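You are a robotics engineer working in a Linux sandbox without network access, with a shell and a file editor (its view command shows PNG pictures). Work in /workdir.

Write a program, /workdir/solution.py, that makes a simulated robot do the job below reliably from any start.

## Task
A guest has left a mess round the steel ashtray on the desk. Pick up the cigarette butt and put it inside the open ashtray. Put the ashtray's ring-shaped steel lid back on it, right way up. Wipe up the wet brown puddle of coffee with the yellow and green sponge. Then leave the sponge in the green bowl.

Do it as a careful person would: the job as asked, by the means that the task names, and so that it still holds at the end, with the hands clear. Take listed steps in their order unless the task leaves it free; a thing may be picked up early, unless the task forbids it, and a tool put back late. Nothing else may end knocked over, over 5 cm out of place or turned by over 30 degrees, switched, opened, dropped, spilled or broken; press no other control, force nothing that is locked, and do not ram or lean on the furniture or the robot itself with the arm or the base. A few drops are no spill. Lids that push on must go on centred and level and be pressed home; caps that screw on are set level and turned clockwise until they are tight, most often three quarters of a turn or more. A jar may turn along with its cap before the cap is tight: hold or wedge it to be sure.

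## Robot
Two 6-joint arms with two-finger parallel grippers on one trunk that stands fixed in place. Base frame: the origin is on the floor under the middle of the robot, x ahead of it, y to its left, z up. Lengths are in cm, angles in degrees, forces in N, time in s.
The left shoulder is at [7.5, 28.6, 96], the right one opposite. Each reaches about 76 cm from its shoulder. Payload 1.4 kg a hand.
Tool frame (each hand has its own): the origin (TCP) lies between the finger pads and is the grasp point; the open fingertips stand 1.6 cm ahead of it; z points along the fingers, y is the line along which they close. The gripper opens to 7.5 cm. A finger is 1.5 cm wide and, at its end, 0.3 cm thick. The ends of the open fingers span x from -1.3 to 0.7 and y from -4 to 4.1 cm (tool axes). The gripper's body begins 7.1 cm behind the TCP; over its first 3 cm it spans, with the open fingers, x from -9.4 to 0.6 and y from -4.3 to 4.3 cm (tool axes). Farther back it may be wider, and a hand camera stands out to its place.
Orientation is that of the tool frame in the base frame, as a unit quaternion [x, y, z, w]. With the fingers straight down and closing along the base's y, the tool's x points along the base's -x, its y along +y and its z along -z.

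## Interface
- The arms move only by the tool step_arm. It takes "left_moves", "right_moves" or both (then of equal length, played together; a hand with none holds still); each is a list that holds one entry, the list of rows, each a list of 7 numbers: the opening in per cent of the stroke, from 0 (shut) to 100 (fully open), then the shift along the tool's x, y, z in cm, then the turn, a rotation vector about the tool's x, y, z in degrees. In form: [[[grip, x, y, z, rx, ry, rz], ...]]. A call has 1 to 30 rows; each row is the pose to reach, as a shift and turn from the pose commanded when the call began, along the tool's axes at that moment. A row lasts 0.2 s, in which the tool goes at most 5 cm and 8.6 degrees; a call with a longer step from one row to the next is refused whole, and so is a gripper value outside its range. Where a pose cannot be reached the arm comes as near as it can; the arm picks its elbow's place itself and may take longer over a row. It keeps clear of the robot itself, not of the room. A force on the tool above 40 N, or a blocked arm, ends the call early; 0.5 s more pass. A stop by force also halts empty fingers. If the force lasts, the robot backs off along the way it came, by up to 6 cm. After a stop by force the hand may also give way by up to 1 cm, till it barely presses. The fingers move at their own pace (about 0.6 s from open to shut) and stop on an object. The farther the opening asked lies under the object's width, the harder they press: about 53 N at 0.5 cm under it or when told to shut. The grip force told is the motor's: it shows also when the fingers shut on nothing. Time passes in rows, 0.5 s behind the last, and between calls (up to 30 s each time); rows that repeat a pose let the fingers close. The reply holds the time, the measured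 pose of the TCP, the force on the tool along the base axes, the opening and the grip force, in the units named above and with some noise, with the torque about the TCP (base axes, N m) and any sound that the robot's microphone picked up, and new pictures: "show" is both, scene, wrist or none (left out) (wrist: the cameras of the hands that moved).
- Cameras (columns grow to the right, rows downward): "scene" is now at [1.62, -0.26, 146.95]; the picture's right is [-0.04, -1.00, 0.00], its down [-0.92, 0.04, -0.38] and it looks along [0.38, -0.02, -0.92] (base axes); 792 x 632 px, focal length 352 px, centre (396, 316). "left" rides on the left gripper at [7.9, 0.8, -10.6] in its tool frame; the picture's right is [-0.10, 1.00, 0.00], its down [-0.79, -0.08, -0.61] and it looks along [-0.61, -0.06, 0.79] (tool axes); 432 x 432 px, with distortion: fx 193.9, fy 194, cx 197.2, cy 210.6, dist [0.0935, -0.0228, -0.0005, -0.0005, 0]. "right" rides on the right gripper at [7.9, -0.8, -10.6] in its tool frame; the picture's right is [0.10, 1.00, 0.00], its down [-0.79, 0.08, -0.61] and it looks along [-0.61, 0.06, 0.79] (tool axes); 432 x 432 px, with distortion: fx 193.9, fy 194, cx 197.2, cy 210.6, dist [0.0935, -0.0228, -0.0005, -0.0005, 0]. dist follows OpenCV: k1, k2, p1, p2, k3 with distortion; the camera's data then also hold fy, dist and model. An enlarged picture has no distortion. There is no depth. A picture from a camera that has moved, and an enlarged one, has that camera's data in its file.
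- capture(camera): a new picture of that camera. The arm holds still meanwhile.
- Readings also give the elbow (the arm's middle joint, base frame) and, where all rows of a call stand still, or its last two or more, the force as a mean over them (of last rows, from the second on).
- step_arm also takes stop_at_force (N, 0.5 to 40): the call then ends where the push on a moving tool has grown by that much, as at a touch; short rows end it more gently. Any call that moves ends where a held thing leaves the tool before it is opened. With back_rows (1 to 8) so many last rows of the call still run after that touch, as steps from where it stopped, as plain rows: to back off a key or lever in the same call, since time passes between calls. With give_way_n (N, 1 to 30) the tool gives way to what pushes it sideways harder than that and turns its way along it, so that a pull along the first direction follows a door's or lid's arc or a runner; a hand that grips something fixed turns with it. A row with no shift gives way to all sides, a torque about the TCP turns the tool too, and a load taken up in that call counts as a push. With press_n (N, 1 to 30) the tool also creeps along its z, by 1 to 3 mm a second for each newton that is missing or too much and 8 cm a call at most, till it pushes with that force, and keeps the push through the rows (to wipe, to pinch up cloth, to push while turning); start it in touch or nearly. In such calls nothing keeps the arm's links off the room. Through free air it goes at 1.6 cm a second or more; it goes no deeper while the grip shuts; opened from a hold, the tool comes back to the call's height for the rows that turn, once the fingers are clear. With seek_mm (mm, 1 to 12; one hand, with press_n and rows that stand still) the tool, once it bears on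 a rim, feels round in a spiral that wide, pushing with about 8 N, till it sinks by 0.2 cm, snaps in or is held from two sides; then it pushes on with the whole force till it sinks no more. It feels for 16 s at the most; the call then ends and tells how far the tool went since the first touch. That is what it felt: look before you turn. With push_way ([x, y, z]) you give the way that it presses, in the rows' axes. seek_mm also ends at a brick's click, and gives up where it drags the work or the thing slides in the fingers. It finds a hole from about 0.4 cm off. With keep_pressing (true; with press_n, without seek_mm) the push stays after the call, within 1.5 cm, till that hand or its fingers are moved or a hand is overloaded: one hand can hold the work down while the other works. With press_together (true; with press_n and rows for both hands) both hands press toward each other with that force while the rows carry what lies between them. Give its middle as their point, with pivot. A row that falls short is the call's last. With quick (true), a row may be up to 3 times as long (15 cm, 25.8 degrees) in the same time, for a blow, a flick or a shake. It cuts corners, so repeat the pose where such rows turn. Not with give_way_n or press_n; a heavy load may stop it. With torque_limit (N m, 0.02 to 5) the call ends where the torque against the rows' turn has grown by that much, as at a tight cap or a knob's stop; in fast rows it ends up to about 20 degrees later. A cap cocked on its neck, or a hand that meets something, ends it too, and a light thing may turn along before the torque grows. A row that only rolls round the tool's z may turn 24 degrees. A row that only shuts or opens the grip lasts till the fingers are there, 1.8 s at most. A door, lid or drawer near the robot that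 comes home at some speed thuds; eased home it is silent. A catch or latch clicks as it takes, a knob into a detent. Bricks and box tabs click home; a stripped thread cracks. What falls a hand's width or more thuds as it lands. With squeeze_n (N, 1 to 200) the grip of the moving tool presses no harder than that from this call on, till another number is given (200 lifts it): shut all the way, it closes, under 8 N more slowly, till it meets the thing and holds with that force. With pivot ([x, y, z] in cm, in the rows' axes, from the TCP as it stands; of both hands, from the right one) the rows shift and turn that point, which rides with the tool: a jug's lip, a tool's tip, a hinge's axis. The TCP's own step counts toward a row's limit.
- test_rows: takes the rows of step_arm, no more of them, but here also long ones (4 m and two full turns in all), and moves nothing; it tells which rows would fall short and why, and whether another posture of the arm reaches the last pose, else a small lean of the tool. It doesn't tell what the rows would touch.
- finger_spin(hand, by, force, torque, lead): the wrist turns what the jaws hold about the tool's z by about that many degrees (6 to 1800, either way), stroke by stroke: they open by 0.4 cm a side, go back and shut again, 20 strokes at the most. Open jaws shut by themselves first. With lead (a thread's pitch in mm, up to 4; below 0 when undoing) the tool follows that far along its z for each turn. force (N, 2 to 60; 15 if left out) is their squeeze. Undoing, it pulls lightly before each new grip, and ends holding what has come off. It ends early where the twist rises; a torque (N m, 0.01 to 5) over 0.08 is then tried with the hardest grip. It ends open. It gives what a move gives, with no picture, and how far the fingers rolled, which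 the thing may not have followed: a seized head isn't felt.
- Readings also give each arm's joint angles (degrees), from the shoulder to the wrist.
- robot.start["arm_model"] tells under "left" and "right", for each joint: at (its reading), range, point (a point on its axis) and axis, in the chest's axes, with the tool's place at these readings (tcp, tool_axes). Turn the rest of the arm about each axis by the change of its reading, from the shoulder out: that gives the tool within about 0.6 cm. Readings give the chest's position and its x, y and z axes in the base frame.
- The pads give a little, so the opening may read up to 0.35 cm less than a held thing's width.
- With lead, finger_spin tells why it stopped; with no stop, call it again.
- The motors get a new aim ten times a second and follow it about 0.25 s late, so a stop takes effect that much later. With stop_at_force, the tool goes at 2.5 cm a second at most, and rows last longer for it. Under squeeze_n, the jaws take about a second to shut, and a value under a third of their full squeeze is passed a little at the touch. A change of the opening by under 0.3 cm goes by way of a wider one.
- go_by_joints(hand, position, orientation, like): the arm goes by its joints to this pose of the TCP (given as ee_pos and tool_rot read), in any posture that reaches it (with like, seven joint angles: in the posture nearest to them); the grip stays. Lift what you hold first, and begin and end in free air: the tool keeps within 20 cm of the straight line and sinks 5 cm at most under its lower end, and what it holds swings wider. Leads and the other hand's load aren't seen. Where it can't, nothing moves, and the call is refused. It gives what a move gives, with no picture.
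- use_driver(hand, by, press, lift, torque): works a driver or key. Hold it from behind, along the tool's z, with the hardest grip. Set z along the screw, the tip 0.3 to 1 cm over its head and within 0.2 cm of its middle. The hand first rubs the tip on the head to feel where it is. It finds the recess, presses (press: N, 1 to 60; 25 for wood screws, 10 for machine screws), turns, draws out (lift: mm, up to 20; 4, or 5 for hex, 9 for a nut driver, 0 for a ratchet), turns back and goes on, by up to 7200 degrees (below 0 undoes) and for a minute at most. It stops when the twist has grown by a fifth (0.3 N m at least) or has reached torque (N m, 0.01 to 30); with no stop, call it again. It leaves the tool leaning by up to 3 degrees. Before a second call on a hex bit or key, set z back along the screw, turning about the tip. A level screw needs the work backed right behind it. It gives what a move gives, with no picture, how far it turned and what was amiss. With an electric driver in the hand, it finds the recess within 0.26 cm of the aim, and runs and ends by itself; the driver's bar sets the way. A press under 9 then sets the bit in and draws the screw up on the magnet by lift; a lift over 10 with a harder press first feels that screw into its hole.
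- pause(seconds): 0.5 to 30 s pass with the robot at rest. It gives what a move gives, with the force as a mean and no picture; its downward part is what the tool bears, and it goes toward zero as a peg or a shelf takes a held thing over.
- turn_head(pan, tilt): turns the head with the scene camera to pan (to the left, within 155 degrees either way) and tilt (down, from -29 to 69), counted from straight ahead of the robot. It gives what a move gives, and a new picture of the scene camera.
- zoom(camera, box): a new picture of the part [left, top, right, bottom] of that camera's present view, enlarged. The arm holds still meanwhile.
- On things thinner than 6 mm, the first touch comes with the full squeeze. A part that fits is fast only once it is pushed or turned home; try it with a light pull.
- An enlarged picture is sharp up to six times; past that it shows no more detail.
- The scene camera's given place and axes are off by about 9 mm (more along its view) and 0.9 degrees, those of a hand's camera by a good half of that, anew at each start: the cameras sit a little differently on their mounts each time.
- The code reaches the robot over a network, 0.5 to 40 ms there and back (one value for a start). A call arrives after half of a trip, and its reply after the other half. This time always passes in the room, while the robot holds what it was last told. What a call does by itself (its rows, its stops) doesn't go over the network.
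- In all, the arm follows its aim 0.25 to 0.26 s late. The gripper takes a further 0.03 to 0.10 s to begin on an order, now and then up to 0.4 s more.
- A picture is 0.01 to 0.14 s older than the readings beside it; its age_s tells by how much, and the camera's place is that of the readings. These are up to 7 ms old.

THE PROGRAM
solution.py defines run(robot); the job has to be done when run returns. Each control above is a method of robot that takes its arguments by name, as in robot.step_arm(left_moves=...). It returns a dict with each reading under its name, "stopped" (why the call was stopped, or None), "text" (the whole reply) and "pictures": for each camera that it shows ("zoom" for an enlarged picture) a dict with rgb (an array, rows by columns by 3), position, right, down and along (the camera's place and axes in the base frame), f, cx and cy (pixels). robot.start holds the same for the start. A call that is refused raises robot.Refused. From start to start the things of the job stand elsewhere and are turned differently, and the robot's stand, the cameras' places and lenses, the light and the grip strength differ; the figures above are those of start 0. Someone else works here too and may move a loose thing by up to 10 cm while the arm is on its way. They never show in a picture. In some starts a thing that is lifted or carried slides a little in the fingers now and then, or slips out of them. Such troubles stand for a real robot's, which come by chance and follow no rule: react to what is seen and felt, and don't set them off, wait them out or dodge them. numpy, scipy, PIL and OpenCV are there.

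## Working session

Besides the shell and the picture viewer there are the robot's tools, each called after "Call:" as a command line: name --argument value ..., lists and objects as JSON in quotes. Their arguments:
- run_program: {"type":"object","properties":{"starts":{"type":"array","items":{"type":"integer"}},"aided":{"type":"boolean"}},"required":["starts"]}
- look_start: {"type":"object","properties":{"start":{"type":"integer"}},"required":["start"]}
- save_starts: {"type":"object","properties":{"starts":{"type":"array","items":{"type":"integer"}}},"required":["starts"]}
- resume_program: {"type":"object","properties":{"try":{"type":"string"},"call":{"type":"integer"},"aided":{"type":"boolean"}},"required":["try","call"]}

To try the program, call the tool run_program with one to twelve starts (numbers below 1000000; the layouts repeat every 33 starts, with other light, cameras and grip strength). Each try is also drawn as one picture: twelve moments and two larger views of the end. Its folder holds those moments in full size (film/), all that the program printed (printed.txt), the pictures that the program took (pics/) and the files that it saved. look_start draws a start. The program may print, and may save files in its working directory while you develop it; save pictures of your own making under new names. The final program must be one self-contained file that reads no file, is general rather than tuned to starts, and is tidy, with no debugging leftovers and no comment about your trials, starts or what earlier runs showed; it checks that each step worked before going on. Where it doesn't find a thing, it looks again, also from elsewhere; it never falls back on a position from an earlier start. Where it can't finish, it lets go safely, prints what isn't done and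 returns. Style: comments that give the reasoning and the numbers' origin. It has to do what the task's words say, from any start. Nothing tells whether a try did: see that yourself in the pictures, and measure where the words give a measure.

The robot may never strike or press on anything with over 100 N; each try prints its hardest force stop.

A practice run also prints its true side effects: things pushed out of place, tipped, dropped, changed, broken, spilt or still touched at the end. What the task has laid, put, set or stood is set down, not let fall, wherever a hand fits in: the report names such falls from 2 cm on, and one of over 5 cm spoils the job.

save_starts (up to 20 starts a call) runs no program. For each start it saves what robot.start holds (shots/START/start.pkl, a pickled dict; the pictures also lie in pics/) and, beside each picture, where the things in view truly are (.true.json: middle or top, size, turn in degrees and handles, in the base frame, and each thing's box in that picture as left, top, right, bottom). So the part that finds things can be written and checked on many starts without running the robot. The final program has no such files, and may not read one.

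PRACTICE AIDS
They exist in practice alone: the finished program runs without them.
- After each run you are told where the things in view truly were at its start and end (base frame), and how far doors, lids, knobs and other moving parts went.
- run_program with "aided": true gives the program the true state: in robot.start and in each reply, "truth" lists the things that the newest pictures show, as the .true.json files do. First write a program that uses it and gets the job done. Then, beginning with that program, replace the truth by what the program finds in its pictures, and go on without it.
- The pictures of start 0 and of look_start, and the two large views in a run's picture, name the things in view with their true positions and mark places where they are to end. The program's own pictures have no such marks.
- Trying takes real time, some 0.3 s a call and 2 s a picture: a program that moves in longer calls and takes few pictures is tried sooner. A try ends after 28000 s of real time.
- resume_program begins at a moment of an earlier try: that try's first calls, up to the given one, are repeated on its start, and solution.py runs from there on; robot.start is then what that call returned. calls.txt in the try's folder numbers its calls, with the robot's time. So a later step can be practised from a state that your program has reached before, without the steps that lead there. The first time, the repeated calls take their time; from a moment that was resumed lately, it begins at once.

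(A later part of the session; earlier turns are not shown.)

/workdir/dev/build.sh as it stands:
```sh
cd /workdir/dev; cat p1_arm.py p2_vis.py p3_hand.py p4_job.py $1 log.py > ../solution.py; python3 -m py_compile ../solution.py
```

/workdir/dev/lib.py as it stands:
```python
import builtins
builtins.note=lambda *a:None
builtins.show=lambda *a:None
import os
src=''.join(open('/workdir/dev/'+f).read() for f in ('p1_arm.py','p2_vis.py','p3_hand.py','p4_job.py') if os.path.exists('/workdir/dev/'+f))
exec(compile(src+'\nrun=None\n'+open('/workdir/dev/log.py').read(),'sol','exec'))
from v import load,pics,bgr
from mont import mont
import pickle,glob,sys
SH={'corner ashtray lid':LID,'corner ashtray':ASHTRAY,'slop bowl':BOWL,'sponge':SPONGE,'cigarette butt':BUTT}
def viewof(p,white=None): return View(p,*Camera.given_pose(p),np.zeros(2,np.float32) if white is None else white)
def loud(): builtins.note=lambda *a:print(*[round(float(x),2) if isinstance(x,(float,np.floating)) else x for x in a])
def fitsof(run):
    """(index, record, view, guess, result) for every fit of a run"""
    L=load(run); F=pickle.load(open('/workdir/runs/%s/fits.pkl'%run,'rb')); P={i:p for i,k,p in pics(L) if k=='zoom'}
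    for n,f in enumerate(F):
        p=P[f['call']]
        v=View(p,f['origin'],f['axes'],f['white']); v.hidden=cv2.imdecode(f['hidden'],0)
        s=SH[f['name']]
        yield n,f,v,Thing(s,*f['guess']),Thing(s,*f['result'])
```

```bash
cd /workdir/dev; sed -n 1,330p p4_job.py
```

```text
# ---------------------------------------------------------------- the desk

# The part of the desk that the arms reach, in steps of about a pixel of the head's picture.
GRID = np.mgrid[27:80:0.35, -50:48:0.35, DESK:DESK + 1].transpose(1, 2, 3, 0)[:, :, 0]
SEAT = 2.55    # the seated lid's foot over the ashtray's: its skirt reaches 0.85 cm below the rim
LEVEL = 3.5    # degrees; a lid that has caught on the rim stands at 6 or more


class Desk:
    """Where the things are, in the head camera's frame."""

    def __init__(self, robot):
        self.head = HeadCamera(robot)
        self.hands = [Hand(robot, name) for name in ("left", "right")]
        self.things = {}      # by shape
        self.spill = None     # points of the puddle as it was before any wiping
        self.fresh = False    # whether the hands have done nothing since the last survey

    def __getitem__(self, shape):
        if shape not in self.things:
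            raise Trouble("a thing was not found")
        return self.things[shape]

    def holder(self, shape):
        return next((hand for hand in self.hands if hand.load and hand.load.shape is shape), None)

    def without(self, *shapes):
        """All that lies on the desk but these."""
        return [thing for shape, thing in self.things.items() if shape not in shapes and not self.holder(shape)]

    def empty_hands(self, but=()):
        """Sets down on the desk what the hands hold."""
        for hand in self.hands:
            if hand.load and hand.load.shape not in but:
                self.fresh = False
                hand.put_down(self.without())
                hand.park(self.without())

    def lookouts(self):
        """Cameras to search with, each brought into place when its turn comes."""
        for tilt in (55, 62):
            self.head.point(0, tilt)
            yield self.head
        for hand in self.hands[::-1]:
            for x, y, yaw in () if hand.load else ((36, 15, 0), (50, 36, -60)):
                hand.travel(np.array([x, hand.side * y, DESK + 18]), tool_axes(hand.side * yaw, 0), self.without())
                yield hand.camera
            hand.park(self.without())

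    def survey(self, needed):
        """Finds all things anew, looking on from elsewhere while a needed one is missing."""
        def complete():
            return all(shape in self.things or self.holder(shape) for shape in needed)

        if self.fresh and complete():
            return
        for hand in self.hands:
            hand.park(self.without())
        before, self.things = self.things, {shape: t for shape, t in self.things.items() if shape is PUDDLE}
        for camera in self.lookouts():
            self.search(camera, before.get(ASHTRAY), needed)
            if complete():
                break
        for hand in self.hands:
            if not hand.load:
                hand.park(self.without())
        self.fresh = True

    def search(self, camera, ashtray, needed):
        """Adds what this camera finds. The ashtray is as last seen, for the lid may hide it now."""
        wide = camera.look(GRID.reshape(-1, 3))
        wide.balance(GRID[40:110:4, 40:-40:4].reshape(-1, 3))
        found = {}
        # An ashtray's outline also fits the lid, so the lid is found first and its place then ruled out.
        for shape in (BOWL, LID, ASHTRAY, SPONGE) + (BUTT,) * (BUTT in needed):
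            if shape not in self.things and not self.holder(shape):
                thing = self.find(camera, wide, shape, [t for s, t in {**self.things, **found}.items() if s in (BOWL, LID, ASHTRAY)])
                if thing:
                    found[shape] = thing
        heights = [found[shape].foot[2] for shape in (LID, ASHTRAY, BOWL) if shape in found]
        if camera is self.head and not camera.advance and heights:
            # The things' known sizes tell how far off the desk is, and so where the camera sits along its view.
            camera.advance = (DESK - np.mean(heights[:2])) / wide.axes[2, 2]
            note('advance', camera.advance)
            return self.search(camera, ashtray, needed)
        for shape, thing in found.items():
            self.things[shape] = camera.slid_to(thing, DESK, upright=shape is not BOWL)    # it may stand on a cloth's edge
        if LID in found:
            self.place_lid(camera, found[LID], self.things.get(ASHTRAY) or ashtray)
        if BUTT in found and ASHTRAY in self.things:
            if apart(camera.slid_to(found[BUTT], DESK + ASHTRAY.height), self[ASHTRAY]) < ASHTRAY.radius + 0.3:
                self.things[BUTT] = Thing(BUTT, self[ASHTRAY].foot)    # it shows through the opening
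        if PUDDLE in needed and PUDDLE not in self.things:
            self.find_puddle(camera, wide)

    @staticmethod
    def find(camera, wide, shape, taken):
        if shape in (BUTT, SPONGE):
            guesses = (find_butts if shape is BUTT else find_sponges)(wide, DESK)[:3]
        else:
            guesses = [guess for guess in likely_places(wide, shape, GRID) if all(apart(guess, t) > 6 for t in taken)]
        best = None
        for across, tilt in ((0.5, 3), (1.5, 12)):
            for guess in guesses:
                found = camera.measure(guess, across, 2, tilt)
                if found and (shape is BUTT or found.score > 0.62):
                    return found
                if found and found.score > (best.score if best else 0.5):    # other things score up to 0.45
                    best = found
        return best or (Thing(SPONGE, guesses[0].foot, guesses[0].axes) if shape is SPONGE and guesses else None)

    def place_lid(self, camera, lid, ashtray):
        """A lid at the ashtray may sit on it, or lean on it, and hide it."""
        seated = camera.slid_to(lid, DESK + SEAT)
        if lid.tilt < LEVEL:
            if ASHTRAY not in self.things and ashtray and (apart(seated, ashtray) < 2 or lid.foot[2] > DESK + 0.8):
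                self.things[LID], self.things[ASHTRAY] = seated, Thing(ASHTRAY, at_height(seated.foot, DESK))
        elif ashtray and apart(seated, ashtray) < LID.radius + ASHTRAY.radius + 1:
            rise = LID.radius * np.sin(np.radians(lid.tilt))
            if apart(seated, ashtray) < 3.5:    # its low edge does not reach the desk
                rise = min(SEAT + rise, ASHTRAY.height)
            self.things[LID], self.things[ASHTRAY] = camera.slid_to(lid, DESK + rise, upright=False), ashtray

    def find_puddle(self, camera, wide):
        puddle = next((patch for patch in find_puddles(wide, DESK) if norm(GRID - patch.middle).min() < 1), None)
        if puddle:
            view = camera.look(surroundings(puddle.border, 5))
            near = GRID[norm(GRID - puddle.middle) < puddle.length / 2 + 5]
            self.spill = np.vstack([puddle.middle, near[self.tint(view, near) > 0.4]])
            self.things[PUDDLE] = Thing(PUDDLE, puddle.middle)

    def tint(self, view, points):
        """Log red/blue of the desk at these points; nan where a thing hides it."""
        for thing in self.without(PUDDLE):
            view.hide(surroundings(thing.body, 0.8))
        for hand in self.hands:
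            if hand.load:
                view.hide(surroundings(hand.held.body - hand.camera.shift, 2.5))
        _, warm, yellow = view.colours()
        return np.where(view.sample(1 - view.hidden, points), view.sample(cv2.GaussianBlur(warm + yellow, (0, 0), 4), points), np.nan)

    def coffee_left(self):
        """Points of the puddle's place that are still browner than the desk round it, and drops near it."""
        near = GRID[norm(GRID - self[PUDDLE].foot) < 14]
        distance = norm(near[:, None] - self.spill).min(axis=1)
        tint = self.tint(self.head.look(surroundings(self.spill, 6)), near)
        tint -= np.nanmedian(tint[(distance > 1) & (distance < 3)])
        note('film', np.nanpercentile(tint[distance == 0], [5, 50, 95, 100]) * 100, np.nanpercentile(tint[(distance > 1) & (distance < 6)], [0, 5, 95, 100]) * 100)
        # Shadows and grain vary the clean desk's tint by up to 0.03.
        return near[(tint > np.where(distance < 1, 0.04, 0.25)) & (distance < 6)]


# ---------------------------------------------------------------- the steps

def cheapest(options):
    """Of tuples that begin with a cost, the one that costs least."""
    return min(options, key=lambda option: option[0], default=(np.inf,))


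def choose(options):
    cost, *choice = cheapest(options)
    note('cost', cost)
    if cost == np.inf:
        raise Trouble("out of reach")
    return choice


def ways_to_hold(hand, feet, things, pitches=(0,)):
    """Headings and pitches with which the hand's load can have its foot at each of these places."""
    for aside in range(-60, 61, 10):
        for pitch in pitches:
            yaw = hand.azimuth(feet[0]) + aside
            cost = max(hand.cost(*hand.carrying(foot, yaw, pitch), hand.width, things) for foot in feet)
            yield cost + (aside / 60) ** 2 + (pitch / 12) ** 2, yaw, pitch


class Step:
    def __init__(self, desk):
        self.desk = desk


class BinButt(Step):
    name, needs = "the butt is not in the ashtray", (BUTT, ASHTRAY)

    def is_done(self):
        return not self.desk.holder(BUTT) and apart(self.desk[BUTT], self.desk[ASHTRAY]) < 1

    def ways_in(self, hand):
        """Ways to bring the fingertips down to the ashtray's floor."""
        floor = self.desk[ASHTRAY].foot
        for aside in (-30, -15, 0, 15, 30):
            for lean in range(0, 55, 5):
                axes = tool_axes(hand.azimuth(floor) + aside, lean)
                cost = hand.cost(floor + UP - axes @ TIPS, axes, 1, self.desk.without(BUTT), ASHTRAY)
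                yield cost + hand.strain(floor + 6 * UP - axes @ TIPS, axes) + (aside / 60) ** 2 + (lean / 60) ** 2, axes

    def grasps(self):
        """Ways to pinch the butt. A little askew will do, as it swings round between the fingers."""
        butt, things = self.desk[BUTT], self.desk.without(BUTT)
        for hand in self.desk.hands:
            later = cheapest(self.ways_in(hand))[0]
            for askew, flip, lean, opening in product((-24, -12, 0, 12, 24), (0, 180), range(0, 45, 5), (3.2, 2.2, 1.5)):
                yaw = butt.yaw + askew + flip
                axes = tool_axes(yaw, lean)
                if gaps(butt.foot + np.outer([-0.5, 0.5], opening * axes[:, 1]), things).min() < 0:
                    continue    # a finger would come down in or on another thing
                dislike = (askew / 25) ** 2 + (lean / 30) ** 2 + (wrap(yaw - hand.azimuth(butt.foot)) / 200) ** 2 - opening / 2
                yield hand.cost(butt.foot - axes @ TIPS, axes, opening, things) + later + dislike, hand, axes, opening

    def pick(self):
        butt = self.desk[BUTT]
        hand, axes, opening = choose(self.grasps())
        note('plan butt', hand.name, opening, hand.joints_for(butt.foot - axes @ TIPS, axes))
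        hand.approach(butt.foot + 6 * UP - axes @ TIPS, axes, opening, self.desk.without())
        seen = hand.sight(butt, 1.2)
        hand.move(seen.foot + 3 * UP - axes @ TIPS, axes, pace=1)
        seen, height = hand.sight(butt, 0.7), 1.6
        for _ in range(4):
            position = seen.foot - axes @ TIPS
            hand.move(position + height * UP, axes, pace=0.6)
            if not hand.lower(position - 2.5 * UP, axes):
                raise Trouble("the fingers did not meet the desk")
            # The butt is too small to tell its distance, but the touch has told the desk's height.
            hand.camera.shift[2] = hand.tips[2] - butt.foot[2]
            seen, height = hand.sight(butt, 0.7), 1.0
            off = seen.foot - hand.tips
            note('butt off', off, off @ axes[:, 1], wrap(seen.yaw - yaw_of(axes[:, 1]) - 90, 180))
            if abs(wrap(seen.yaw - yaw_of(axes[:, 1]), 180)) < 50:
                raise Trouble("the butt has been turned")
            if norm(off) < 0.7:
                hand.take(seen, 0, 14, 0.3, 1.6)
                return hand
            hand.move(hand.position + 1.5 * UP, axes, pace=0.6)
        raise Trouble("the fingers did not get round the butt")

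    def act(self):
        hand, ashtray = self.desk.holder(BUTT) or self.pick(), self.desk[ASHTRAY]
        axes, = choose(self.ways_in(hand))
        hand.travel(ashtray.foot + hand.camera.shift + 6.5 * UP - axes @ TIPS, axes, self.desk.without())
        seen = hand.sight(ashtray, 1.2, level=True)
        hand.move(seen.foot + 4.5 * UP - axes @ TIPS, axes, pace=1)
        seen = hand.sight(ashtray, 0.4)
        position = seen.foot - axes @ hand.load.foot
        position[2] = seen.foot[2] + 0.6 - (hand.load.body @ axes.T)[:, 2].min()
        hand.move(position + UP, axes, pace=0.8)
        hand.lower(position, axes)
        hand.release()
        hand.move(position + 5 * UP, axes, pace=1.5)


class PutLidOn(Step):
    name, needs = "the lid is not on the ashtray", (LID, ASHTRAY)
    RING = 3.5    # the radius midway across the ring, which is 3.1 cm wide

    def is_done(self):
        if not self.desk.holder(LID):
            note('lid on?', self.desk[LID].foot - self.desk[ASHTRAY].foot, self.desk[LID].tilt)
        return not self.desk.holder(LID) and apart(self.desk[LID], self.desk[ASHTRAY]) < 1 and self.desk[LID].tilt < LEVEL

    @staticmethod
    def headings(hand, grasp, lean, opening, lid, things):
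        for aside in range(-90, 91, 15):
            axes = levelling(lid.axes[:, 2]).T @ tool_axes(hand.azimuth(lid.foot) - grasp[1] + aside, lean)
            position = lid.foot - axes @ grasp
            cost = hand.cost(position, axes, opening, things, ASHTRAY) + hand.strain(position + 5 * UP, axes)
            yield cost + (aside / 90) ** 2, axes

    def grasps(self):
        """Ways to pinch the ring, one finger in its hole, at a lean that also serves over the ashtray.

        Opened by 5.8 cm, that finger is in the middle of the hole; 4.4 cm get past a rim that lies under it.
        The lid had best stick out towards the robot's middle, where the head can see it, and at
        leans over 35 degrees the hand's camera sees it nearly edge on.
        """
        desk = self.desk
        for hand, side, lean in product(desk.hands, (-1, 1), range(20, 48, 3)):
            grasp = TIPS + [0, self.RING * side, 0]
            later, _ = cheapest(self.headings(hand, grasp, lean, 5.8, desk[ASHTRAY].moved(SEAT * UP), desk.without(LID, ASHTRAY, BUTT)))
            dislike = (lean / 60) ** 2 + (max(0, lean - 35) / 12) ** 2 + (side == hand.side)
            for opening in (5.8, 4.4):
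                now, axes = cheapest(self.headings(hand, grasp, lean, opening, desk[LID], desk.without(LID, BUTT)))
                yield now + later + dislike - opening / 3, hand, grasp, axes, opening

    def pick(self):
        lid = self.desk[LID]
        hand, grasp, axes, opening = choose(self.grasps())
        note('plan lid', hand.name, grasp, hand.joints_for(lid.foot - axes @ grasp, axes))
        hand.approach(lid.foot + 6 * UP - axes @ grasp, axes, opening, self.desk.without())
        for height, unsure in ((3, 1.2), (2, 0.4)):
            position = hand.sight(lid, unsure, level=lid.tilt < LEVEL).foot - axes @ grasp
            hand.move(position + height * lid.axes[:, 2], axes, pace=0.8)
        hand.settle(position + 2 * lid.axes[:, 2], axes, 0.3)
        hand.move(position + 0.8 * lid.axes[:, 2], axes, pace=0.6)
        hand.lower(position + 0.15 * lid.axes[:, 2], axes, step=0.2)
        seen = hand.sight(lid, 0.4)
        off = (seen.foot - hand.position - hand.axes @ grasp) @ lid.axes
        note('lid off', off)
        if norm(off[:2]) > 1 or off[2] < -0.7:    # the skirt is 0.9 cm high
            raise Trouble("the fingers did not get round the lid's ring")
        hand.take(seen, 0, 50, 2.5, 3.9)
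        hand.move(hand.position + 2 * UP, pace=0.8)
        hand.check_load()
        return hand

    def off_centre(self, hand, unsure):
        """How far the held lid is off the ashtray's axis; None if the head does not see it.

        The lid hides the rim from the hand's camera, but the head has seen the rim and now sees the lid.
        """
        guess = hand.held.moved(-hand.camera.shift)
        found = self.desk.head.measure(guess, unsure, 0.3, 1)
        if found is None:
            return None
        found = self.desk.head.slid_to(found, guess.foot[2])
        hand.camera.shift = hand.held.crown - found.crown
        note('offset', found.foot - self.desk[ASHTRAY].foot, 'was', guess.foot - self.desk[ASHTRAY].foot)
        return apart(found, self.desk[ASHTRAY])

    def act(self):
        desk = self.desk
        hand = desk.holder(LID) or self.pick()
        yaw, _ = choose(ways_to_hold(hand, [desk[ASHTRAY].foot + SEAT * UP], desk.without(ASHTRAY, BUTT)))

        def over_rim(gap):
            return hand.carrying(desk[ASHTRAY].crown + hand.camera.shift + gap * UP, yaw)

        hand.travel(*over_rim(3.8), desk.without(), pace=2)
        hand.check_load()
```

```bash
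cd /workdir/dev; sed -n 330,545p p4_job.py; cat log.py; cat g.sh; cat ed.py; cat mk_res.py; ls ../
```

```text
        hand.check_load()
        self.off_centre(hand, 1.2)
        hand.move(*over_rim(3.2), pace=0.6)
        if hand.sight(desk[ASHTRAY], 0.6).tilt > LEVEL:    # the sag is better learned from the lid, if that lay flat
            hand.sight(desk[ASHTRAY], 0.6, level=True)
        ashtray = desk.head.measure(desk[ASHTRAY], 0.6, 0.05, 0.3, [hand.held.moved(-hand.camera.shift)])
        if ashtray and apart(ashtray, desk[ASHTRAY]) > 0.25:
            desk.things[ASHTRAY] = desk.head.slid_to(ashtray, DESK)
        self.off_centre(hand, 0.6)
        hand.move(*over_rim(0.5), pace=0.5)
        hand.check_load()
        for _ in range(4):    # the lid has about 0.3 cm of play on the rim
            if (self.off_centre(hand, 0.4) or norm((hand.position - over_rim(0.5)[0])[:2])) < 0.15:
                break
            hand.settle(*over_rim(0.5), within=0.1)
        position, axes = over_rim(SEAT - ASHTRAY.height)
        hand.move(position, axes, pace=0.25)
        note('down', hand.position - position, hand.force)
        hand.move(position - 0.6 * UP, axes, pace=0.25)
        note('down', hand.position - position, hand.force)
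        hand.release()
        hand.move(hand.position + 4 * UP, axes, pace=1)


class SpongeStep(Step):
    BITE = 1.3    # the fingertips' height over the sponge's underside, so that they stay off the desk
    PITCHES = range(0, 30, 4)

    def grasps(self):
        """Ways to grip the sponge across, at a lean that also reaches the puddle and the bowl."""
        desk = self.desk

        def strain(foot, pitch):
            axes = tool_axes(hand.azimuth(foot), lean + pitch)
            return hand.strain(foot + self.BITE * UP - axes @ TIPS, axes) + (pitch / 12) ** 2

        for hand, lean in product(desk.hands, range(10, 47, 3)):
            later = min(strain(desk[BOWL].crown + 4 * UP, pitch) for pitch in self.PITCHES)
            if PUDDLE in self.needs:
                later += strain(desk[PUDDLE].foot + 2 * heading(hand.azimuth(desk[PUDDLE].foot)), 0)
            for yaw in (desk[SPONGE].yaw, desk[SPONGE].yaw + 180):
                axes = tool_axes(yaw, lean)
                now = hand.cost(desk[SPONGE].foot + self.BITE * UP - axes @ TIPS, axes, STROKE, desk.without(SPONGE, PUDDLE))
                yield now + later + (lean / 60) ** 2, hand, yaw, lean

    def pick(self):
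        sponge = self.desk[SPONGE]
        hand, yaw, lean = choose(self.grasps())
        axes = tool_axes(yaw, lean)
        note('plan sponge', hand.name, lean, hand.joints_for(sponge.foot - axes @ TIPS, axes))
        hand.approach(sponge.foot + 8 * UP - axes @ TIPS, axes, STROKE, self.desk.without())
        for height, unsure in ((5.2, 1.2), (4.2, 0.4)):
            seen = hand.sight(sponge, unsure, level=True)
            sponge = Thing(SPONGE, sponge.foot, seen.axes)
            axes = tool_axes(yaw + wrap(seen.yaw - yaw, 180), lean)
            position = seen.foot - axes @ TIPS
            hand.move(position + height * UP, axes, pace=1)
        hand.settle(position + 4.0 * UP, axes, 0.3)
        hand.move(position + 2.6 * UP, axes, pace=0.6)
        hand.lower(position + self.BITE * UP, axes)
        seen = hand.sight(sponge, 0.4)
        off = seen.foot - hand.tips
        note('sponge off', off)
        if norm(off[:2]) > 1.2 or off[2] < -self.BITE - 0.6:
            raise Trouble("the fingers did not get round the sponge")
        hand.take(sponge.moved(hand.camera.shift), 3.6, 20, 3.0, 5.5)    # squeezed so far, it holds with 8 N
        hand.move(hand.position + 2.5 * UP, pace=0.8)
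        return hand


class Wipe(SpongeStep):
    name, needs = "the coffee is not wiped up", (SPONGE, PUDDLE, BOWL)
    begun = dry = False

    def is_done(self):
        return self.dry

    def patterns(self, hand, wet):
        """Lanes of strokes across the sponge's length that cover the wet points and stop short of other things."""
        things, parts = self.desk.without(PUDDLE), hand.parts(hand.width)
        for aside in range(-60, 61, 15):
            yaw = hand.azimuth(wet.mean(axis=0)) + aside
            frame, (offset, axes) = turn(yaw * UP), hand.carrying(np.zeros(3), yaw)
            low, high = (wet @ frame).min(axis=0), (wet @ frame).max(axis=0)
            inset = min(2.5, (high[0] - low[0]) / 2 - 0.7)
            lanes = [[foot for foot in (frame @ [along, across, DESK] for across in np.arange(low[1] - 2, high[1] + 2.4, 0.5))
                      if hand.strain(foot + offset, axes) < 3 and gaps(foot + offset + parts @ axes.T, things).min() > 1]
                     for along in np.linspace(low[0] + inset, high[0] - inset, int((high[0] - low[0] - 2 * inset) / 4) + 2)]
            lanes = [lane for lane in lanes if len(lane) > 3 and norm(lane[-1] - lane[0]) < 0.5 * len(lane) - 0.25]
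            if lanes:
                feet = np.vstack(lanes)
                covered = (abs((wet[:, None] - feet) @ frame) < [3.5, 1.2, 1]).all(axis=2).any(axis=1)
                strain = max(hand.strain(foot + offset, axes) for foot in feet)
                yield 30 * (1 - covered.mean()) + strain + (aside / 60) ** 2, yaw, [(lane[0], lane[-1]) for lane in lanes]

    def take_aim(self, hand):
        """Looks at the untouched puddle from beside it, where the sponge does not hide it."""
        puddle = self.desk[PUDDLE]
        aside = heading(hand.azimuth(puddle.foot) + 90)
        foot = puddle.foot + 9 * aside * np.sign((hand.position - puddle.foot) @ aside) + 5 * UP
        yaw, _ = choose(ways_to_hold(hand, [foot], []))
        hand.travel(*hand.carrying(foot + hand.camera.shift, yaw), self.desk.without())
        with suppress(Trouble):    # glare may hide it; the strokes have a margin for that
            hand.sight(puddle, 1.2)

    def wipe(self, hand, wet):
        yaw, lanes = choose(self.patterns(hand, wet))
        offset, axes = hand.carrying(hand.camera.shift, yaw)
        hand.travel(lanes[0][0] + offset + 1.8 * UP, axes, self.desk.without())
        hand.move(lanes[0][0] + offset + 1.2 * UP, axes, pace=1)
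        if not hand.lower(lanes[0][0] + offset - 2.5 * UP, axes, step=0.4):
            raise Trouble("the sponge did not meet the desk")
        depth, lag = hand.command[0][2] - 0.3, 0.5    # the soft arm then presses with about 4 N
        for ends in lanes:
            for start, end in (ends, ends[::-1]) * 2:
                # Drag leaves the sponge behind its command, so each stroke aims farther by the last one's lag.
                way = (end - start) / norm(end - start)
                aim = at_height(end + offset + lag * way, depth)
                stroke = np.linspace(hand.command[0], aim, int(norm(aim - hand.command[0]) / 1.3) + 2)[1:]
                hand.play([hand.joints_for(point, axes) for point in stroke], rest=0)
                lag = np.clip((aim - hand.position) @ way, 0, 2.5)
                note('  stroke', lag, hand.position - end - offset, hand.force)
        hand.move(hand.position + 3 * UP, axes, pace=1)

    def act(self):
        hand = self.desk.holder(SPONGE) or self.pick()
        if not self.begun:
            self.take_aim(hand)
        self.begun = True
        self.wipe(hand, self.desk.spill)
        wet = self.desk.spill    # the first round leaves a film too faint to rely on seeing
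        for _ in range(3):
            self.wipe(hand, wet)
            hand.park(self.desk.without())
            wet = self.desk.coffee_left()
            self.dry = len(wet) < 3
            if self.dry:
                return


class StowSponge(SpongeStep):
    name, needs = "the sponge is not in the bowl", (SPONGE, BOWL)

    def is_done(self):
        """Its green top shows in the middle of the bowl's opening."""
        if self.desk.holder(SPONGE):
            return False
        sponge = self.desk.head.slid_to(self.desk[SPONGE], DESK + BOWL.height - SPONGE.height)
        note('sponge in?', sponge.foot - self.desk[BOWL].foot)
        return apart(sponge, self.desk[BOWL]) < 2

    def act(self):
        hand, bowl = self.desk.holder(SPONGE) or self.pick(), self.desk[BOWL]
        yaw, pitch = choose(ways_to_hold(hand, [bowl.crown + 4 * UP, bowl.crown - 4 * UP], self.desk.without(BOWL), self.PITCHES))

        def over_rim(gap):
            return hand.carrying(bowl.crown + hand.camera.shift + gap * UP, yaw, pitch)

        hand.travel(*over_rim(4), self.desk.without())
        hand.sight(bowl, 1.2)
        hand.move(*over_rim(3.2), pace=1)
        hand.sight(bowl, 0.3)
        position, axes = over_rim(1.5)
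        hand.move(position, axes, pace=0.6)
        hand.settle(position, axes, within=0.25)
        hand.move(*over_rim(0), pace=0.4)
        # The sponge's corners slide down the wall. Deeper than this, the opened fingers would meet the rim.
        position[2] = (bowl.crown + hand.camera.shift - axes @ TIPS)[2] + 2.5 * axes[2, 2]
        hand.lower(position, axes, force=5, step=0.4)
        note('stowed', pitch, hand.held.foot - hand.camera.shift - bowl.foot, hand.position - position)
        if hand.position[2] > position[2] + 1.5:
            raise Trouble("the sponge caught on the bowl's rim")
        hand.release()
        hand.move(hand.position + 6 * UP, pace=0.6)


def achieve(step, robot):
    """Does the step until a fresh look shows it done; False if it still is not after several goes."""
    desk, goes = step.desk, 12
    for go in range(goes + 1):
        try:
            desk.empty_hands(but=step.needs)
            desk.survey(step.needs)
            if step.is_done():
                return True
            if go < goes:
                desk.fresh = False
                step.act()
        except (Trouble, robot.Refused) as trouble:
            note('TROUBLE', trouble)
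            desk.fresh = False
            with suppress(Trouble, robot.Refused):
                for hand in desk.hands:
                    if not hand.parked:
                        hand.recover()
                if go % 4 == 3:    # the way a thing is held may be what is wrong
                    desk.empty_hands()
    return False


def run(robot):
    desk = Desk(robot)
    steps = [BinButt(desk), PutLidOn(desk), Wipe(desk), StowSponge(desk)]
    undone = []
    for step in steps + [steps[1]]:    # the lid is checked once more, as the sponge has worked next to it
        if step not in undone and not achieve(step, robot):
            undone.append(step)
            print("Not done:", step.name)
    with suppress(Trouble, robot.Refused):
        desk.empty_hands()


_run = run
def overlay(view, thing):
    P,T=thing.shape.outline(thing.axes.T@(view.origin-thing.foot)); uv=view.pixels(thing.foot+P@thing.axes.T)*2+.5
    im=cv2.resize((255*(view.rgb[:,:,::-1]/255.)**.7).astype('uint8'),None,fx=2,fy=2,interpolation=cv2.INTER_CUBIC)
    cs=cv2.findContours(view.hidden,cv2.RETR_LIST,cv2.CHAIN_APPROX_SIMPLE)[0]; cv2.drawContours(im,[c*2 for c in cs],-1,(255,128,0),2)
    for u in np.clip(uv,-5000,5000): cv2.circle(im,(int(round(u[0])),int(round(u[1]))),3,(0,0,255),-1)
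    cv2.putText(im,'%.2f'%thing.score,(im.shape[1]-160,50),0,1.8,(0,255,0),3)
    return im
def run(robot):
    import pickle, traceback, builtins, time
    log=[('start',{},robot.start)]; out=open('notes.txt','w'); fits=[]; truth={}
    np.set_printoptions(precision=2,suppress=True,linewidth=200)
    names={id(LID):'corner ashtray lid',id(ASHTRAY):'corner ashtray',id(BOWL):'slop bowl',id(SPONGE):'sponge',id(BUTT):'cigarette butt'}
    class P:
        start=robot.start; Refused=robot.Refused
        def __getattr__(s,n):
            def f(**k):
                r=getattr(robot,n)(**k); log.append((n,k,r))
                for t in r.get('truth') or []: truth[t['name']]=t
                return r
            return f
    def note(*a): builtins.print(len(log)-1,*[round(float(x),2) if isinstance(x,(float,np.floating)) else x for x in a],file=out,flush=True)
    def pr(*a): note('PRINT',*a); builtins.print(*a)
    def show(view,thing,guess,prior):
        n=names[id(thing.shape)]; t=truth.get(n)
        note('  fit',len(fits),n.split()[-1],'hand' if view.rgb.shape[1]==432 else 'head',thing.foot,'n',np.degrees(thing.axes[:2,2]),'d',thing.foot-guess.foot,'s',thing.score,*(('true',t['centre'],t.get('tilt')) if t else ()))
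        cv2.imwrite('fit%03d.jpg'%len(fits),overlay(view,thing),[1,80])
        fits.append(dict(call=len(log)-1,name=n,origin=view.origin,axes=view.axes,white=view.white.copy(),hidden=cv2.imencode('.png',view.hidden)[1],guess=(guess.foot,guess.axes),prior=prior,result=(thing.foot,thing.axes,thing.score),truth=t))
    globals().update(note=note,print=pr,show=show)
    try: _run(P())
    except Exception as e: note(traceback.format_exc()); builtins.print('CRASH',repr(e))
    finally:
        note('cpu',time.process_time())
        for n,k,r in log:
            for p in r.get('pictures',{}).values(): p['png']=cv2.imencode('.png',p.pop('rgb'))[1]
        pickle.dump(log,open('log.pkl','wb')); pickle.dump(fits,open('fits.pkl','wb'))
for r in "$@"; do echo "== $r"; grep 'TROUBLE\|STOP\|plan\|film\|stowed\|in?\|down\|Error\|cpu\|PRINT' /workdir/runs/$r/notes.txt | cut -c1-130; done
def sub(f,*pairs):
    s=open('/workdir/dev/'+f).read()
    for a,b in zip(pairs[::2],pairs[1::2]):
        assert s.count(a)==1,(f,s.count(a),a)
        s=s.replace(a,b)
    open('/workdir/dev/'+f,'w').write(s)
def between(f,a,b,new):
    s=open('/workdir/dev/'+f).read(); assert s.count(a)==1,(f,s.count(a),a)
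    i=s.index(a); j=s.index(b,i) if b else len(s)
    open('/workdir/dev/'+f,'w').write(s[:i]+new+s[j:])
import sys
run,adv,ash,step=sys.argv[1:5]
open('x_res.py','w').write('''

def run(robot):
    import pickle
    s = pickle.load(open('/workdir/runs/%s/log.pkl','rb'))[0][2]
    for p in s['pictures'].values(): p['rgb']=cv2.imdecode(p.pop('png'),1)
    robot.start = s
    desk = Desk(robot)
    desk.head.advance = %s
    desk.things[ASHTRAY] = Thing(ASHTRAY, [%s, 75])
    for h in desk.hands:
        h.parked = True; h.reading = robot.pause(seconds=0.5); h.command = h.read_pose()
        h.reading = robot.go_by_joints(hand=h.name, position=(h.position+[0,0,1]).tolist(), orientation=h.reading[h.name+'_tool_rot']); h.command=(h.command[0]+[0,0,1],h.command[1])
    print(achieve(%s(desk), robot))
'''%(run,adv,ash,step))
__pycache__
dev
pics
runs
shots
solution.py
start0
```

```bash
cd /workdir/dev; sh build.sh; ls ../runs | tail -5; nproc
```

```text
014_start9
015_start11
015_start3
016_start11
017_start4
2
```

Call:
run_program --starts '[9,11,13,16,17,18,19]' --aided true

```text
start 9: the program ran to its end; ended at 282 s after 204 calls; force stops 0; side effects: none; picture: runs/018_start9/film.png
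truly, at the start (base frame, cm): cigarette butt middle [40.6, -28.0, 75.4], turned -125.0 degrees; corner ashtray middle [62.8, -12.3, 76.7], turned 91.0 degrees; corner ashtray lid middle [44.2, 4.9, 75.7], turned -32.0 degrees; sponge middle [41.8, 26.8, 76.6]; slop bowl middle [67.7, 28.3, 78.7], turned 100.0 degrees; flask cap middle [13.7, -55.7, 92.6], turned 180.0 degrees; yellow flask middle [13.7, -55.7, 82.8], turned 180.0 degrees; lid middle [7.6, -65.9, 84.0], turned -130.0 degrees; crumpled tissue middle [11.4, -63.4, 73.9], its own corners [[9.7, -59.6, 76.3], [13.9, -59.4, 73.8], [14.9, -65.7, 75.7], [11.1, -66.8, 77.2]], 55% lying open; talc bottle middle [7.6, -65.9, 78.3], turned -130.0 degrees; black case lid middle [6.2, -70.9, 80.8], turned to -0.0 degrees (shut 0.0, open 120.0); black flip-top case middle [6.2, -70.9, 75.7], turned 180.0 degrees
truly, at the end (base frame, cm): cigarette butt middle [63.1, -12.3, 75.8], turned -165.0 degrees; corner ashtray middle [63.1, -12.2, 76.7], turned 91.0 degrees; corner ashtray lid middle [63.2, -12.2, 78.3], turned -57.0 degrees; sponge middle [67.6, 28.4, 81.0]; slop bowl middle [67.7, 28.3, 78.7], turned 100.0 degrees; flask cap middle [13.7, -55.7, 92.6], turned 180.0 degrees; yellow flask middle [13.7, -55.7, 82.8], turned 180.0 degrees; talc bottle middle [7.6, -65.9, 78.3], turned -130.0 degrees; black case lid middle [6.2, -70.9, 80.8], turned to -0.0 degrees (shut 0.0, open 120.0)
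truly, parts that move: black case lid turns from 0 (shut) to 120 (open) degrees: -0 at the start, -0 to -0 on the way, -0 at the end; right desk drawer slides from 0 (shut) to 290 (open) mm: 0 at the start, 0 to 0 on the way, 0 at the end; middle desk drawer slides from 0 (shut) to 290 (open) mm: 0 at the start, 0 to 0 on the way, 0 at the end; left desk drawer slides from 0 (shut) to 290 (open) mm: 0 at the start, 0 to 0 on the way, 0 at the end; surface cleaner bottle trigger turns from 0 (shut) to 20 (open) degrees: -0 at the start, -0 to -0 on the way, -0 at the end

start 11: the program ran to its end; ended at 418 s after 303 calls; force stops 0; side effects: none; picture: runs/018_start11/film.png
truly, at the start (base frame, cm): cigarette butt middle [40.8, -18.2, 75.4], turned -110.0 degrees; corner ashtray middle [52.9, -11.6, 76.7], turned -120.0 degrees; corner ashtray lid middle [39.6, 11.2, 75.7], turned -117.0 degrees; sponge middle [42.1, 32.7, 76.6]; slop bowl middle [67.3, 28.5, 78.7], turned 158.0 degrees
truly, at the end (base frame, cm): cigarette butt middle [53.4, -9.2, 75.8], turned -167.0 degrees; corner ashtray middle [54.4, -10.0, 76.7], turned -129.0 degrees; corner ashtray lid middle [54.2, -10.0, 78.3], turned -105.0 degrees; sponge middle [67.2, 28.4, 81.0]; slop bowl middle [67.3, 28.5, 78.7], turned 158.0 degrees; flask cap middle [8.7, -50.7, 92.6], turned 180.0 degrees; yellow flask middle [8.7, -50.7, 82.8], turned 180.0 degrees; talc bottle middle [2.6, -60.9, 78.3], turned -130.0 degrees; black flip-top case middle [1.2, -65.9, 75.7], turned 180.0 degrees
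truly, parts that move: right desk drawer slides from 0 (shut) to 290 (open) mm: 0 at the start, 0 to 0 on the way, 0 at the end; socket switch turns from -7 (shut) to 7 (open) degrees: -7 at the start, -7 to -7 on the way, -7 at the end; middle desk drawer slides from 0 (shut) to 290 (open) mm: 0 at the start, 0 to 0 on the way, 0 at the end; left desk drawer slides from 0 (shut) to 290 (open) mm: 0 at the start, 0 to 0 on the way, 0 at the end; surface cleaner bottle trigger turns from 0 (shut) to 20 (open) degrees: -0 at the start, -0 to -0 on the way, -0 at the end

start 13: the program ran to its end; ended at 282 s after 200 calls; force stops 0; side effects: none; picture: runs/018_start13/film.png
truly, at the start (base frame, cm): cigarette butt middle [48.7, -24.5, 75.4], turned 30.0 degrees; corner ashtray middle [60.3, -5.8, 76.7], turned 138.0 degrees; corner ashtray lid middle [34.7, -1.6, 75.7], turned -165.0 degrees; sponge middle [41.6, 27.1, 76.6]; slop bowl middle [57.4, 31.2, 78.7], turned 169.0 degrees; yellow flask middle [3.7, -55.7, 82.8], turned -180.0 degrees; middle desk drawer middle [48.0, 3.5, 63.8], slid to 0.0 (shut 0.0, open 29.0); right desk drawer middle [48.4, -36.2, 64.1], slid to 0.0 (shut 0.0, open 29.0)
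truly, at the end (base frame, cm): cigarette butt middle [60.5, -5.1, 75.8], turned 23.0 degrees; corner ashtray middle [60.2, -5.8, 76.7], turned 138.0 degrees; corner ashtray lid middle [60.3, -5.8, 78.3], turned 175.0 degrees; sponge middle [57.2, 31.1, 80.7]; slop bowl middle [57.4, 31.2, 78.7], turned 169.0 degrees; yellow flask middle [3.7, -55.7, 82.8], turned -180.0 degrees; right desk drawer middle [48.4, -36.2, 64.1], slid to 0.0 (shut 0.0, open 29.0)
truly, parts that move: middle desk drawer slides from 0 (shut) to 290 (open) mm: 0 at the start, 0 to 0 on the way, 0 at the end; right desk drawer slides from 0 (shut) to 290 (open) mm: 0 at the start, 0 to 0 on the way, 0 at the end; socket switch turns from -7 (shut) to 7 (open) degrees: -7 at the start, -7 to -7 on the way, -7 at the end; left desk drawer slides from 0 (shut) to 290 (open) mm: 0 at the start, 0 to 0 on the way, 0 at the end; kettle switch turns from 0 (shut) to 14 (open) degrees: 0 at the start, 0 to 0 on the way, 0 at the end; surface cleaner bottle trigger turns from 0 (shut) to 20 (open) degrees: -0 at the start, -0 to -0 on the way, -0 at the end

start 16: the program ran to its end; ended at 268 s after 189 calls; force stops 0; side effects: none; picture: runs/018_start16/film.png
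truly, at the start (base frame, cm): cigarette butt middle [39.2, -24.8, 75.4], turned 88.0 degrees; corner ashtray middle [53.8, -15.1, 76.7], turned -60.0 degrees; corner ashtray lid middle [38.8, -7.7, 75.7], turned -53.0 degrees; sponge middle [43.8, 29.4, 76.6]; slop bowl middle [63.4, 18.5, 78.5], turned 168.0 degrees
truly, at the end (base frame, cm): cigarette butt middle [54.2, -14.5, 75.8], turned 17.0 degrees; corner ashtray middle [53.8, -15.1, 76.7], turned -60.0 degrees; corner ashtray lid middle [53.8, -15.0, 78.3], turned -73.0 degrees; sponge middle [63.4, 18.5, 80.5]; slop bowl middle [63.4, 18.5, 78.5], turned 168.0 degrees; yellow flask middle [8.7, -55.7, 82.8], turned 180.0 degrees
truly, parts that move: right desk drawer slides from 0 (shut) to 290 (open) mm: 0 at the start, 0 to 0 on the way, 0 at the end; socket switch turns from -7 (shut) to 7 (open) degrees: -7 at the start, -7 to -7 on the way, -7 at the end; middle desk drawer slides from 0 (shut) to 290 (open) mm: 0 at the start, 0 to 0 on the way, 0 at the end; left desk drawer slides from 0 (shut) to 290 (open) mm: 0 at the start, 0 to 0 on the way, 0 at the end; kettle switch turns from 0 (shut) to 14 (open) degrees: 0 at the start, 0 to 0 on the way, 0 at the end; surface cleaner bottle trigger turns from 0 (shut) to 20 (open) degrees: -0 at the start, -0 to -0 on the way, -0 at the end

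start 17: the program ran to its end; ended at 329 s after 230 calls; force stops 0; side effects: none; picture: runs/018_start17/film.png
truly, at the start (base frame, cm): cigarette butt middle [43.4, -27.7, 75.4], turned 43.0 degrees; corner ashtray middle [49.3, -17.9, 76.7], turned 88.0 degrees; corner ashtray lid middle [37.7, 1.6, 75.7], turned -87.0 degrees; sponge middle [40.1, 22.9, 76.6]; slop bowl middle [68.0, 20.7, 78.9], turned 89.0 degrees; yellow flask middle [8.7, -60.7, 82.8], turned -180.0 degrees; crumpled tissue middle [6.4, -68.4, 73.9], its own corners [[4.7, -64.6, 76.3], [8.9, -64.4, 73.8], [9.9, -70.7, 75.7], [6.1, -71.8, 77.2]], 55% lying open
truly, at the end (base frame, cm): cigarette butt middle [50.1, -17.9, 75.8], turned 11.0 degrees; corner ashtray middle [49.3, -17.9, 76.7], turned 88.0 degrees; corner ashtray lid middle [49.4, -17.8, 78.3], turned -111.0 degrees; sponge middle [68.0, 20.6, 81.1]; slop bowl middle [68.0, 20.7, 78.9], turned 89.0 degrees; yellow flask middle [8.7, -60.7, 82.8], turned -180.0 degrees
truly, parts that move: right desk drawer slides from 0 (shut) to 290 (open) mm: 0 at the start, 0 to 0 on the way, 0 at the end; middle desk drawer slides from 0 (shut) to 290 (open) mm: 0 at the start, 0 to 0 on the way, 0 at the end; left desk drawer slides from 0 (shut) to 290 (open) mm: 0 at the start, 0 to 0 on the way, 0 at the end; kettle switch turns from 0 (shut) to 14 (open) degrees: 0 at the start, 0 to 0 on the way, 0 at the end; surface cleaner bottle trigger turns from 0 (shut) to 20 (open) degrees: -0 at the start, -0 to -0 on the way, -0 at the end

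start 18: the program ran to its end; ended at 267 s after 189 calls; force stops 0; side effects: none; picture: runs/018_start18/film.png
truly, at the start (base frame, cm): cigarette butt middle [42.5, -30.7, 75.4], turned -38.0 degrees; corner ashtray middle [54.7, -18.6, 76.7], turned -173.0 degrees; corner ashtray lid middle [38.9, -16.0, 75.7], turned 11.0 degrees; sponge middle [38.2, 17.2, 76.6]; slop bowl middle [63.4, 17.7, 78.6], turned -161.0 degrees
truly, at the end (base frame, cm): cigarette butt middle [55.5, -18.2, 75.8], turned 6.0 degrees; corner ashtray middle [54.7, -18.6, 76.7], turned -173.0 degrees; corner ashtray lid middle [54.8, -18.6, 78.3], turned -1.0 degrees; sponge middle [63.5, 17.6, 80.7]; slop bowl middle [63.5, 17.6, 78.6], turned -161.0 degrees; yellow flask middle [8.7, -60.7, 82.8], turned 180.0 degrees
truly, parts that move: right desk drawer slides from 0 (shut) to 290 (open) mm: 0 at the start, 0 to 0 on the way, 0 at the end; socket switch turns from -7 (shut) to 7 (open) degrees: -7 at the start, -7 to -7 on the way, -7 at the end; middle desk drawer slides from 0 (shut) to 290 (open) mm: 0 at the start, 0 to 0 on the way, 0 at the end; left desk drawer slides from 0 (shut) to 290 (open) mm: 0 at the start, 0 to 0 on the way, 0 at the end; surface cleaner bottle trigger turns from 0 (shut) to 20 (open) degrees: -0 at the start, -0 to -0 on the way, -0 at the end; kettle switch turns from 0 (shut) to 14 (open) degrees: 0 at the start, 0 to 0 on the way, 0 at the end

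start 19: the program ran to its end; ended at 265 s after 193 calls; force stops 0; side effects: none; picture: runs/018_start19/film.png
truly, at the start (base frame, cm): cigarette butt middle [34.5, -17.0, 75.4], turned -28.0 degrees; corner ashtray middle [56.0, -9.5, 76.7], turned -65.0 degrees; corner ashtray lid middle [35.9, -3.6, 75.7], turned -139.0 degrees; sponge middle [38.7, 20.3, 76.6]; slop bowl middle [63.4, 25.2, 78.5], turned 0.0 degrees; middle desk drawer middle [48.0, 8.5, 63.8], slid to 0.0 (shut 0.0, open 29.0)
truly, at the end (base frame, cm): cigarette butt middle [56.8, -9.4, 75.8], turned 15.0 degrees; corner ashtray middle [55.9, -9.5, 76.7], turned -65.0 degrees; corner ashtray lid middle [56.1, -9.4, 78.3], turned -156.0 degrees; sponge middle [63.4, 25.2, 80.5]; slop bowl middle [63.4, 25.2, 78.5], turned 0.0 degrees; yellow flask middle [3.7, -50.7, 82.8], turned 180.0 degrees; crumpled tissue middle [1.4, -58.4, 73.9], its own corners [[-0.3, -54.6, 76.3], [3.9, -54.4, 73.8], [4.9, -60.7, 75.7], [1.1, -61.8, 77.2]], 55% lying open; talc bottle middle [-2.4, -60.9, 78.3], turned -130.0 degrees; right desk drawer middle [48.4, -31.2, 64.1], slid to 0.0 (shut 0.0, open 29.0)
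truly, parts that move: middle desk drawer slides from 0 (shut) to 290 (open) mm: 0 at the start, 0 to 0 on the way, 0 at the end; right desk drawer slides from 0 (shut) to 290 (open) mm: 0 at the start, 0 to 0 on the way, 0 at the end; socket switch turns from -7 (shut) to 7 (open) degrees: -7 at the start, -7 to -7 on the way, -7 at the end; left desk drawer slides from 0 (shut) to 290 (open) mm: 0 at the start, 0 to 0 on the way, 0 at the end; kettle switch turns from 0 (shut) to 14 (open) degrees: 0 at the start, 0 to 0 on the way, 0 at the end; surface cleaner bottle trigger turns from 0 (shut) to 20 (open) degrees: -0 at the start, -0 to -0 on the way, -0 at the end
```

```bash
cd /workdir/dev; for s in 9 11 13 16 17 18 19; do echo == $s; grep 'TROUBLE\|STOP\|plan lid\|film\|Error\|PRINT\|load' ../runs/018_start$s/notes.txt | cut -c1-150; done; cat lids.py; ls ../runs/018_start11 | head -30
```

```text
== 9
59 plan lid right [0.45 3.5  1.6 ] [36.34 44.93 98.85 -0.6   0.83 -0.23]
76 load [0.29 3.37 1.82] [-0.52 -0.02 -0.86] 3.32
79 load [0.28 3.38 1.82] [-0.52 -0.02 -0.86] 3.32
86 load [0.26 3.38 1.84] [-0.51 -0.02 -0.86] 3.32
171 film [-0.52  0.09  0.86  1.35] [-1.6  -1.    1.32  1.98]
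== 11
56 plan lid right [0.45 3.5  1.6 ] [46.95 59.72 63.71 37.91  0.53 -0.31]
70 load [0.09 3.29 1.89] [-0.4  -0.02 -0.92] 3.19
73 load [0.05 3.36 1.75] [-0.42 -0.06 -0.91] 3.17
81 load [-0.03  3.38  1.83] [-0.43 -0.06 -0.9 ] 3.17
101 plan lid right [0.45 3.5  1.6 ] [20.13 54.1  66.89 44.59 -8.82 -0.58]
116 TROUBLE the fingers did not get hold
129 plan lid right [ 0.45 -3.5   1.6 ] [22.88 53.14 66.52 44.13  5.42  0.67]
144 load [-0.11 -3.23  1.27] [-0.39  0.03 -0.92] 3.38
147 load [-0.16 -3.22  1.27] [-0.4   0.03 -0.92] 3.38
155 load [-0.13 -3.24  1.28] [-0.39  0.03 -0.92] 3.38
169 plan lid right [0.45 3.5  1.6 ] [ 25.04  54.27  65.74  46.38 -23.23  29.18]
180 load [-0.08  3.35  1.11] [-0.51 -0.09 -0.85] 3.35
183 load [-0.05  3.4   1.06] [-0.51 -0.09 -0.85] 3.35
190 load [0.02 3.36 1.  ] [-0.52 -0.09 -0.85] 3.35
231 STOP stopped in row 3 (left hand): the held thing left the tool; the commanded pose is now the  3.69 7.5 [ 0.1 -0.4  0.7]
270 film [-0.77 -0.05  0.65  1.04] [-1.79 -0.91  1.    1.62]
== 13
57 plan lid right [0.45 3.5  1.6 ] [ 39.21  29.2  128.12 -12.15   3.61  -0.89]
71 load [0.43 3.29 1.75] [-0.62 -0.01 -0.79] 3.27
74 load [0.35 3.37 1.85] [-0.61 -0.01 -0.8 ] 3.27
81 load [0.41 3.34 1.77] [-0.61 -0.01 -0.79] 3.26
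168 film [-0.7  -0.    0.66  0.83] [-2.02 -1.15  0.95  1.65]
== 16
55 plan lid right [0.45 3.5  1.6 ] [ 29.58  33.76 112.81  14.41   1.56  -1.7 ]
69 load [0.09 3.32 1.79] [-0.34 -0.01 -0.94] 3.29
72 load [0.04 3.45 2.37] [-0.31 -0.03 -0.95] 3.24
79 load [0.06 3.48 2.41] [-0.29 -0.02 -0.96] 3.24
156 film [-0.76  0.04  0.66  0.87] [-1.63 -0.92  1.42  2.09]
== 17
53 plan lid right [0.45 3.5  1.6 ] [39.61 42.49 96.6  23.09 -0.58 -1.01]
58 TROUBLE a thing is no longer where it was seen
68 plan lid right [0.45 3.5  1.6 ] [ 30.48  35.04 110.44  15.96  -1.22  -1.4 ]
82 load [-0.08  3.32  1.82] [-0.34 -0.02 -0.94] 3.24
85 load [-0.13  3.35  1.86] [-0.34 -0.03 -0.94] 3.24
92 load [-0.06  3.3   1.76] [-0.35 -0.02 -0.94] 3.26
136 STOP stopped in row 4 (left hand): the held thing left the tool; the commanded pose is now the  3.73 6.4 [-0.3  0.8  1.7]
137 STOP stopped in row 2 (left hand): the held thing left the tool; the commanded pose is now the  3.87 10.7 [1.8 0.8 0.5]
177 film [-0.63  0.11  0.88 57.65] [-2.02 -1.39  1.26  1.9 ]
196 film [-0.59  0.17  1.    3.15] [-2.02 -1.35  1.26  1.82]
== 18
55 plan lid right [0.45 3.5  1.6 ] [ 16.62  27.01 124.6    9.62   1.59  -2.37]
68 load [-0.06  3.35  1.86] [-0.34 -0.03 -0.94] 3.21
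71 load [-0.02  3.33  1.82] [-0.34 -0.03 -0.94] 3.21
78 load [-0.03  3.34  1.83] [-0.34 -0.02 -0.94] 3.21
155 film [-0.71  0.07  0.6   0.89] [-1.69 -1.11  1.04  1.58]
== 19
57 plan lid right [0.45 3.5  1.6 ] [ 34.43  32.3  116.24   9.15  -0.6   -1.53]
71 load [0.24 3.34 1.79] [-0.39 -0.01 -0.92] 3.25
74 load [0.2  3.35 1.82] [-0.38 -0.02 -0.92] 3.25
81 load [0.17 3.38 1.85] [-0.38 -0.01 -0.92] 3.24
121 STOP stopped in row 5 (left hand): the held thing left the tool; the commanded pose is now the  3.83 6.7 [ 0.5  0.  -0.1]
159 film [-0.52  0.09  0.63  0.97] [-1.52 -0.97  1.11  1.68]
from lib import *
import re
for run in sorted(os.listdir('../runs')):
    if run[:3] not in sys.argv[1:]: continue
    try: N=open('../runs/%s/notes.txt'%run).read(); L=pickle.load(open('../runs/%s/log.pkl'%run,'rb'))
    except Exception: continue
    for m in re.finditer(r'^(\d+) lid off \[(.*?)\]\n(\d+) take (\S+)',N,re.M):
        c=int(m[3]); r=L[c][2]; h='right' if 'right_moves' in L[c][1] else 'left'
        A=Rotation.from_quat(r[h+'_tool_rot']).as_matrix(); off=np.array(m[2].split(),float)
        fwd=np.cross(A[:,1],UP); t=[t for t in L[c-1][2].get('truth') or [] if t['name']=='corner ashtray lid']
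        rest=N[m.end():]; nxt=re.search(r'^(\d+) (down|STOP|TROUBLE).*',rest,re.M); loads=re.findall(r'^\d+ load \[(.*?)\] \[(.*?)\] (\S+)',rest[:nxt.start()],re.M)
        t=t[0] if t else {}
        yaw=t.get('yaw',t.get('turn',np.nan))
        print(run,c,'lean %.0f'%np.degrees(np.arccos(-A[2,2])),'fwd %.2f side %.2f z %.2f'%(off@fwd,off@A[:,1],off[2]),'notch %.0f'%((yaw-yaw_of(A[:,1]))%120),'tilt',t.get('tilt'),'w',m[4],'F',r[h+'_finger_force'],[(float(a.split()[0]),float(b.split()[1]),float(w)) for a,b,w in loads],nxt[2],int(nxt[1])-c)
calls.txt
film
film.png
fit000.jpg
fit001.jpg
fit002.jpg
fit003.jpg
fit004.jpg
fit005.jpg
fit006.jpg
fit007.jpg
fit008.jpg
fit009.jpg
fit010.jpg
fit011.jpg
fit012.jpg
fit013.jpg
fit014.jpg
fit015.jpg
fit016.jpg
fit017.jpg
fit018.jpg
fit019.jpg
fit020.jpg
fit021.jpg
fit022.jpg
fit023.jpg
fit024.jpg
fit025.jpg
fit026.jpg
```

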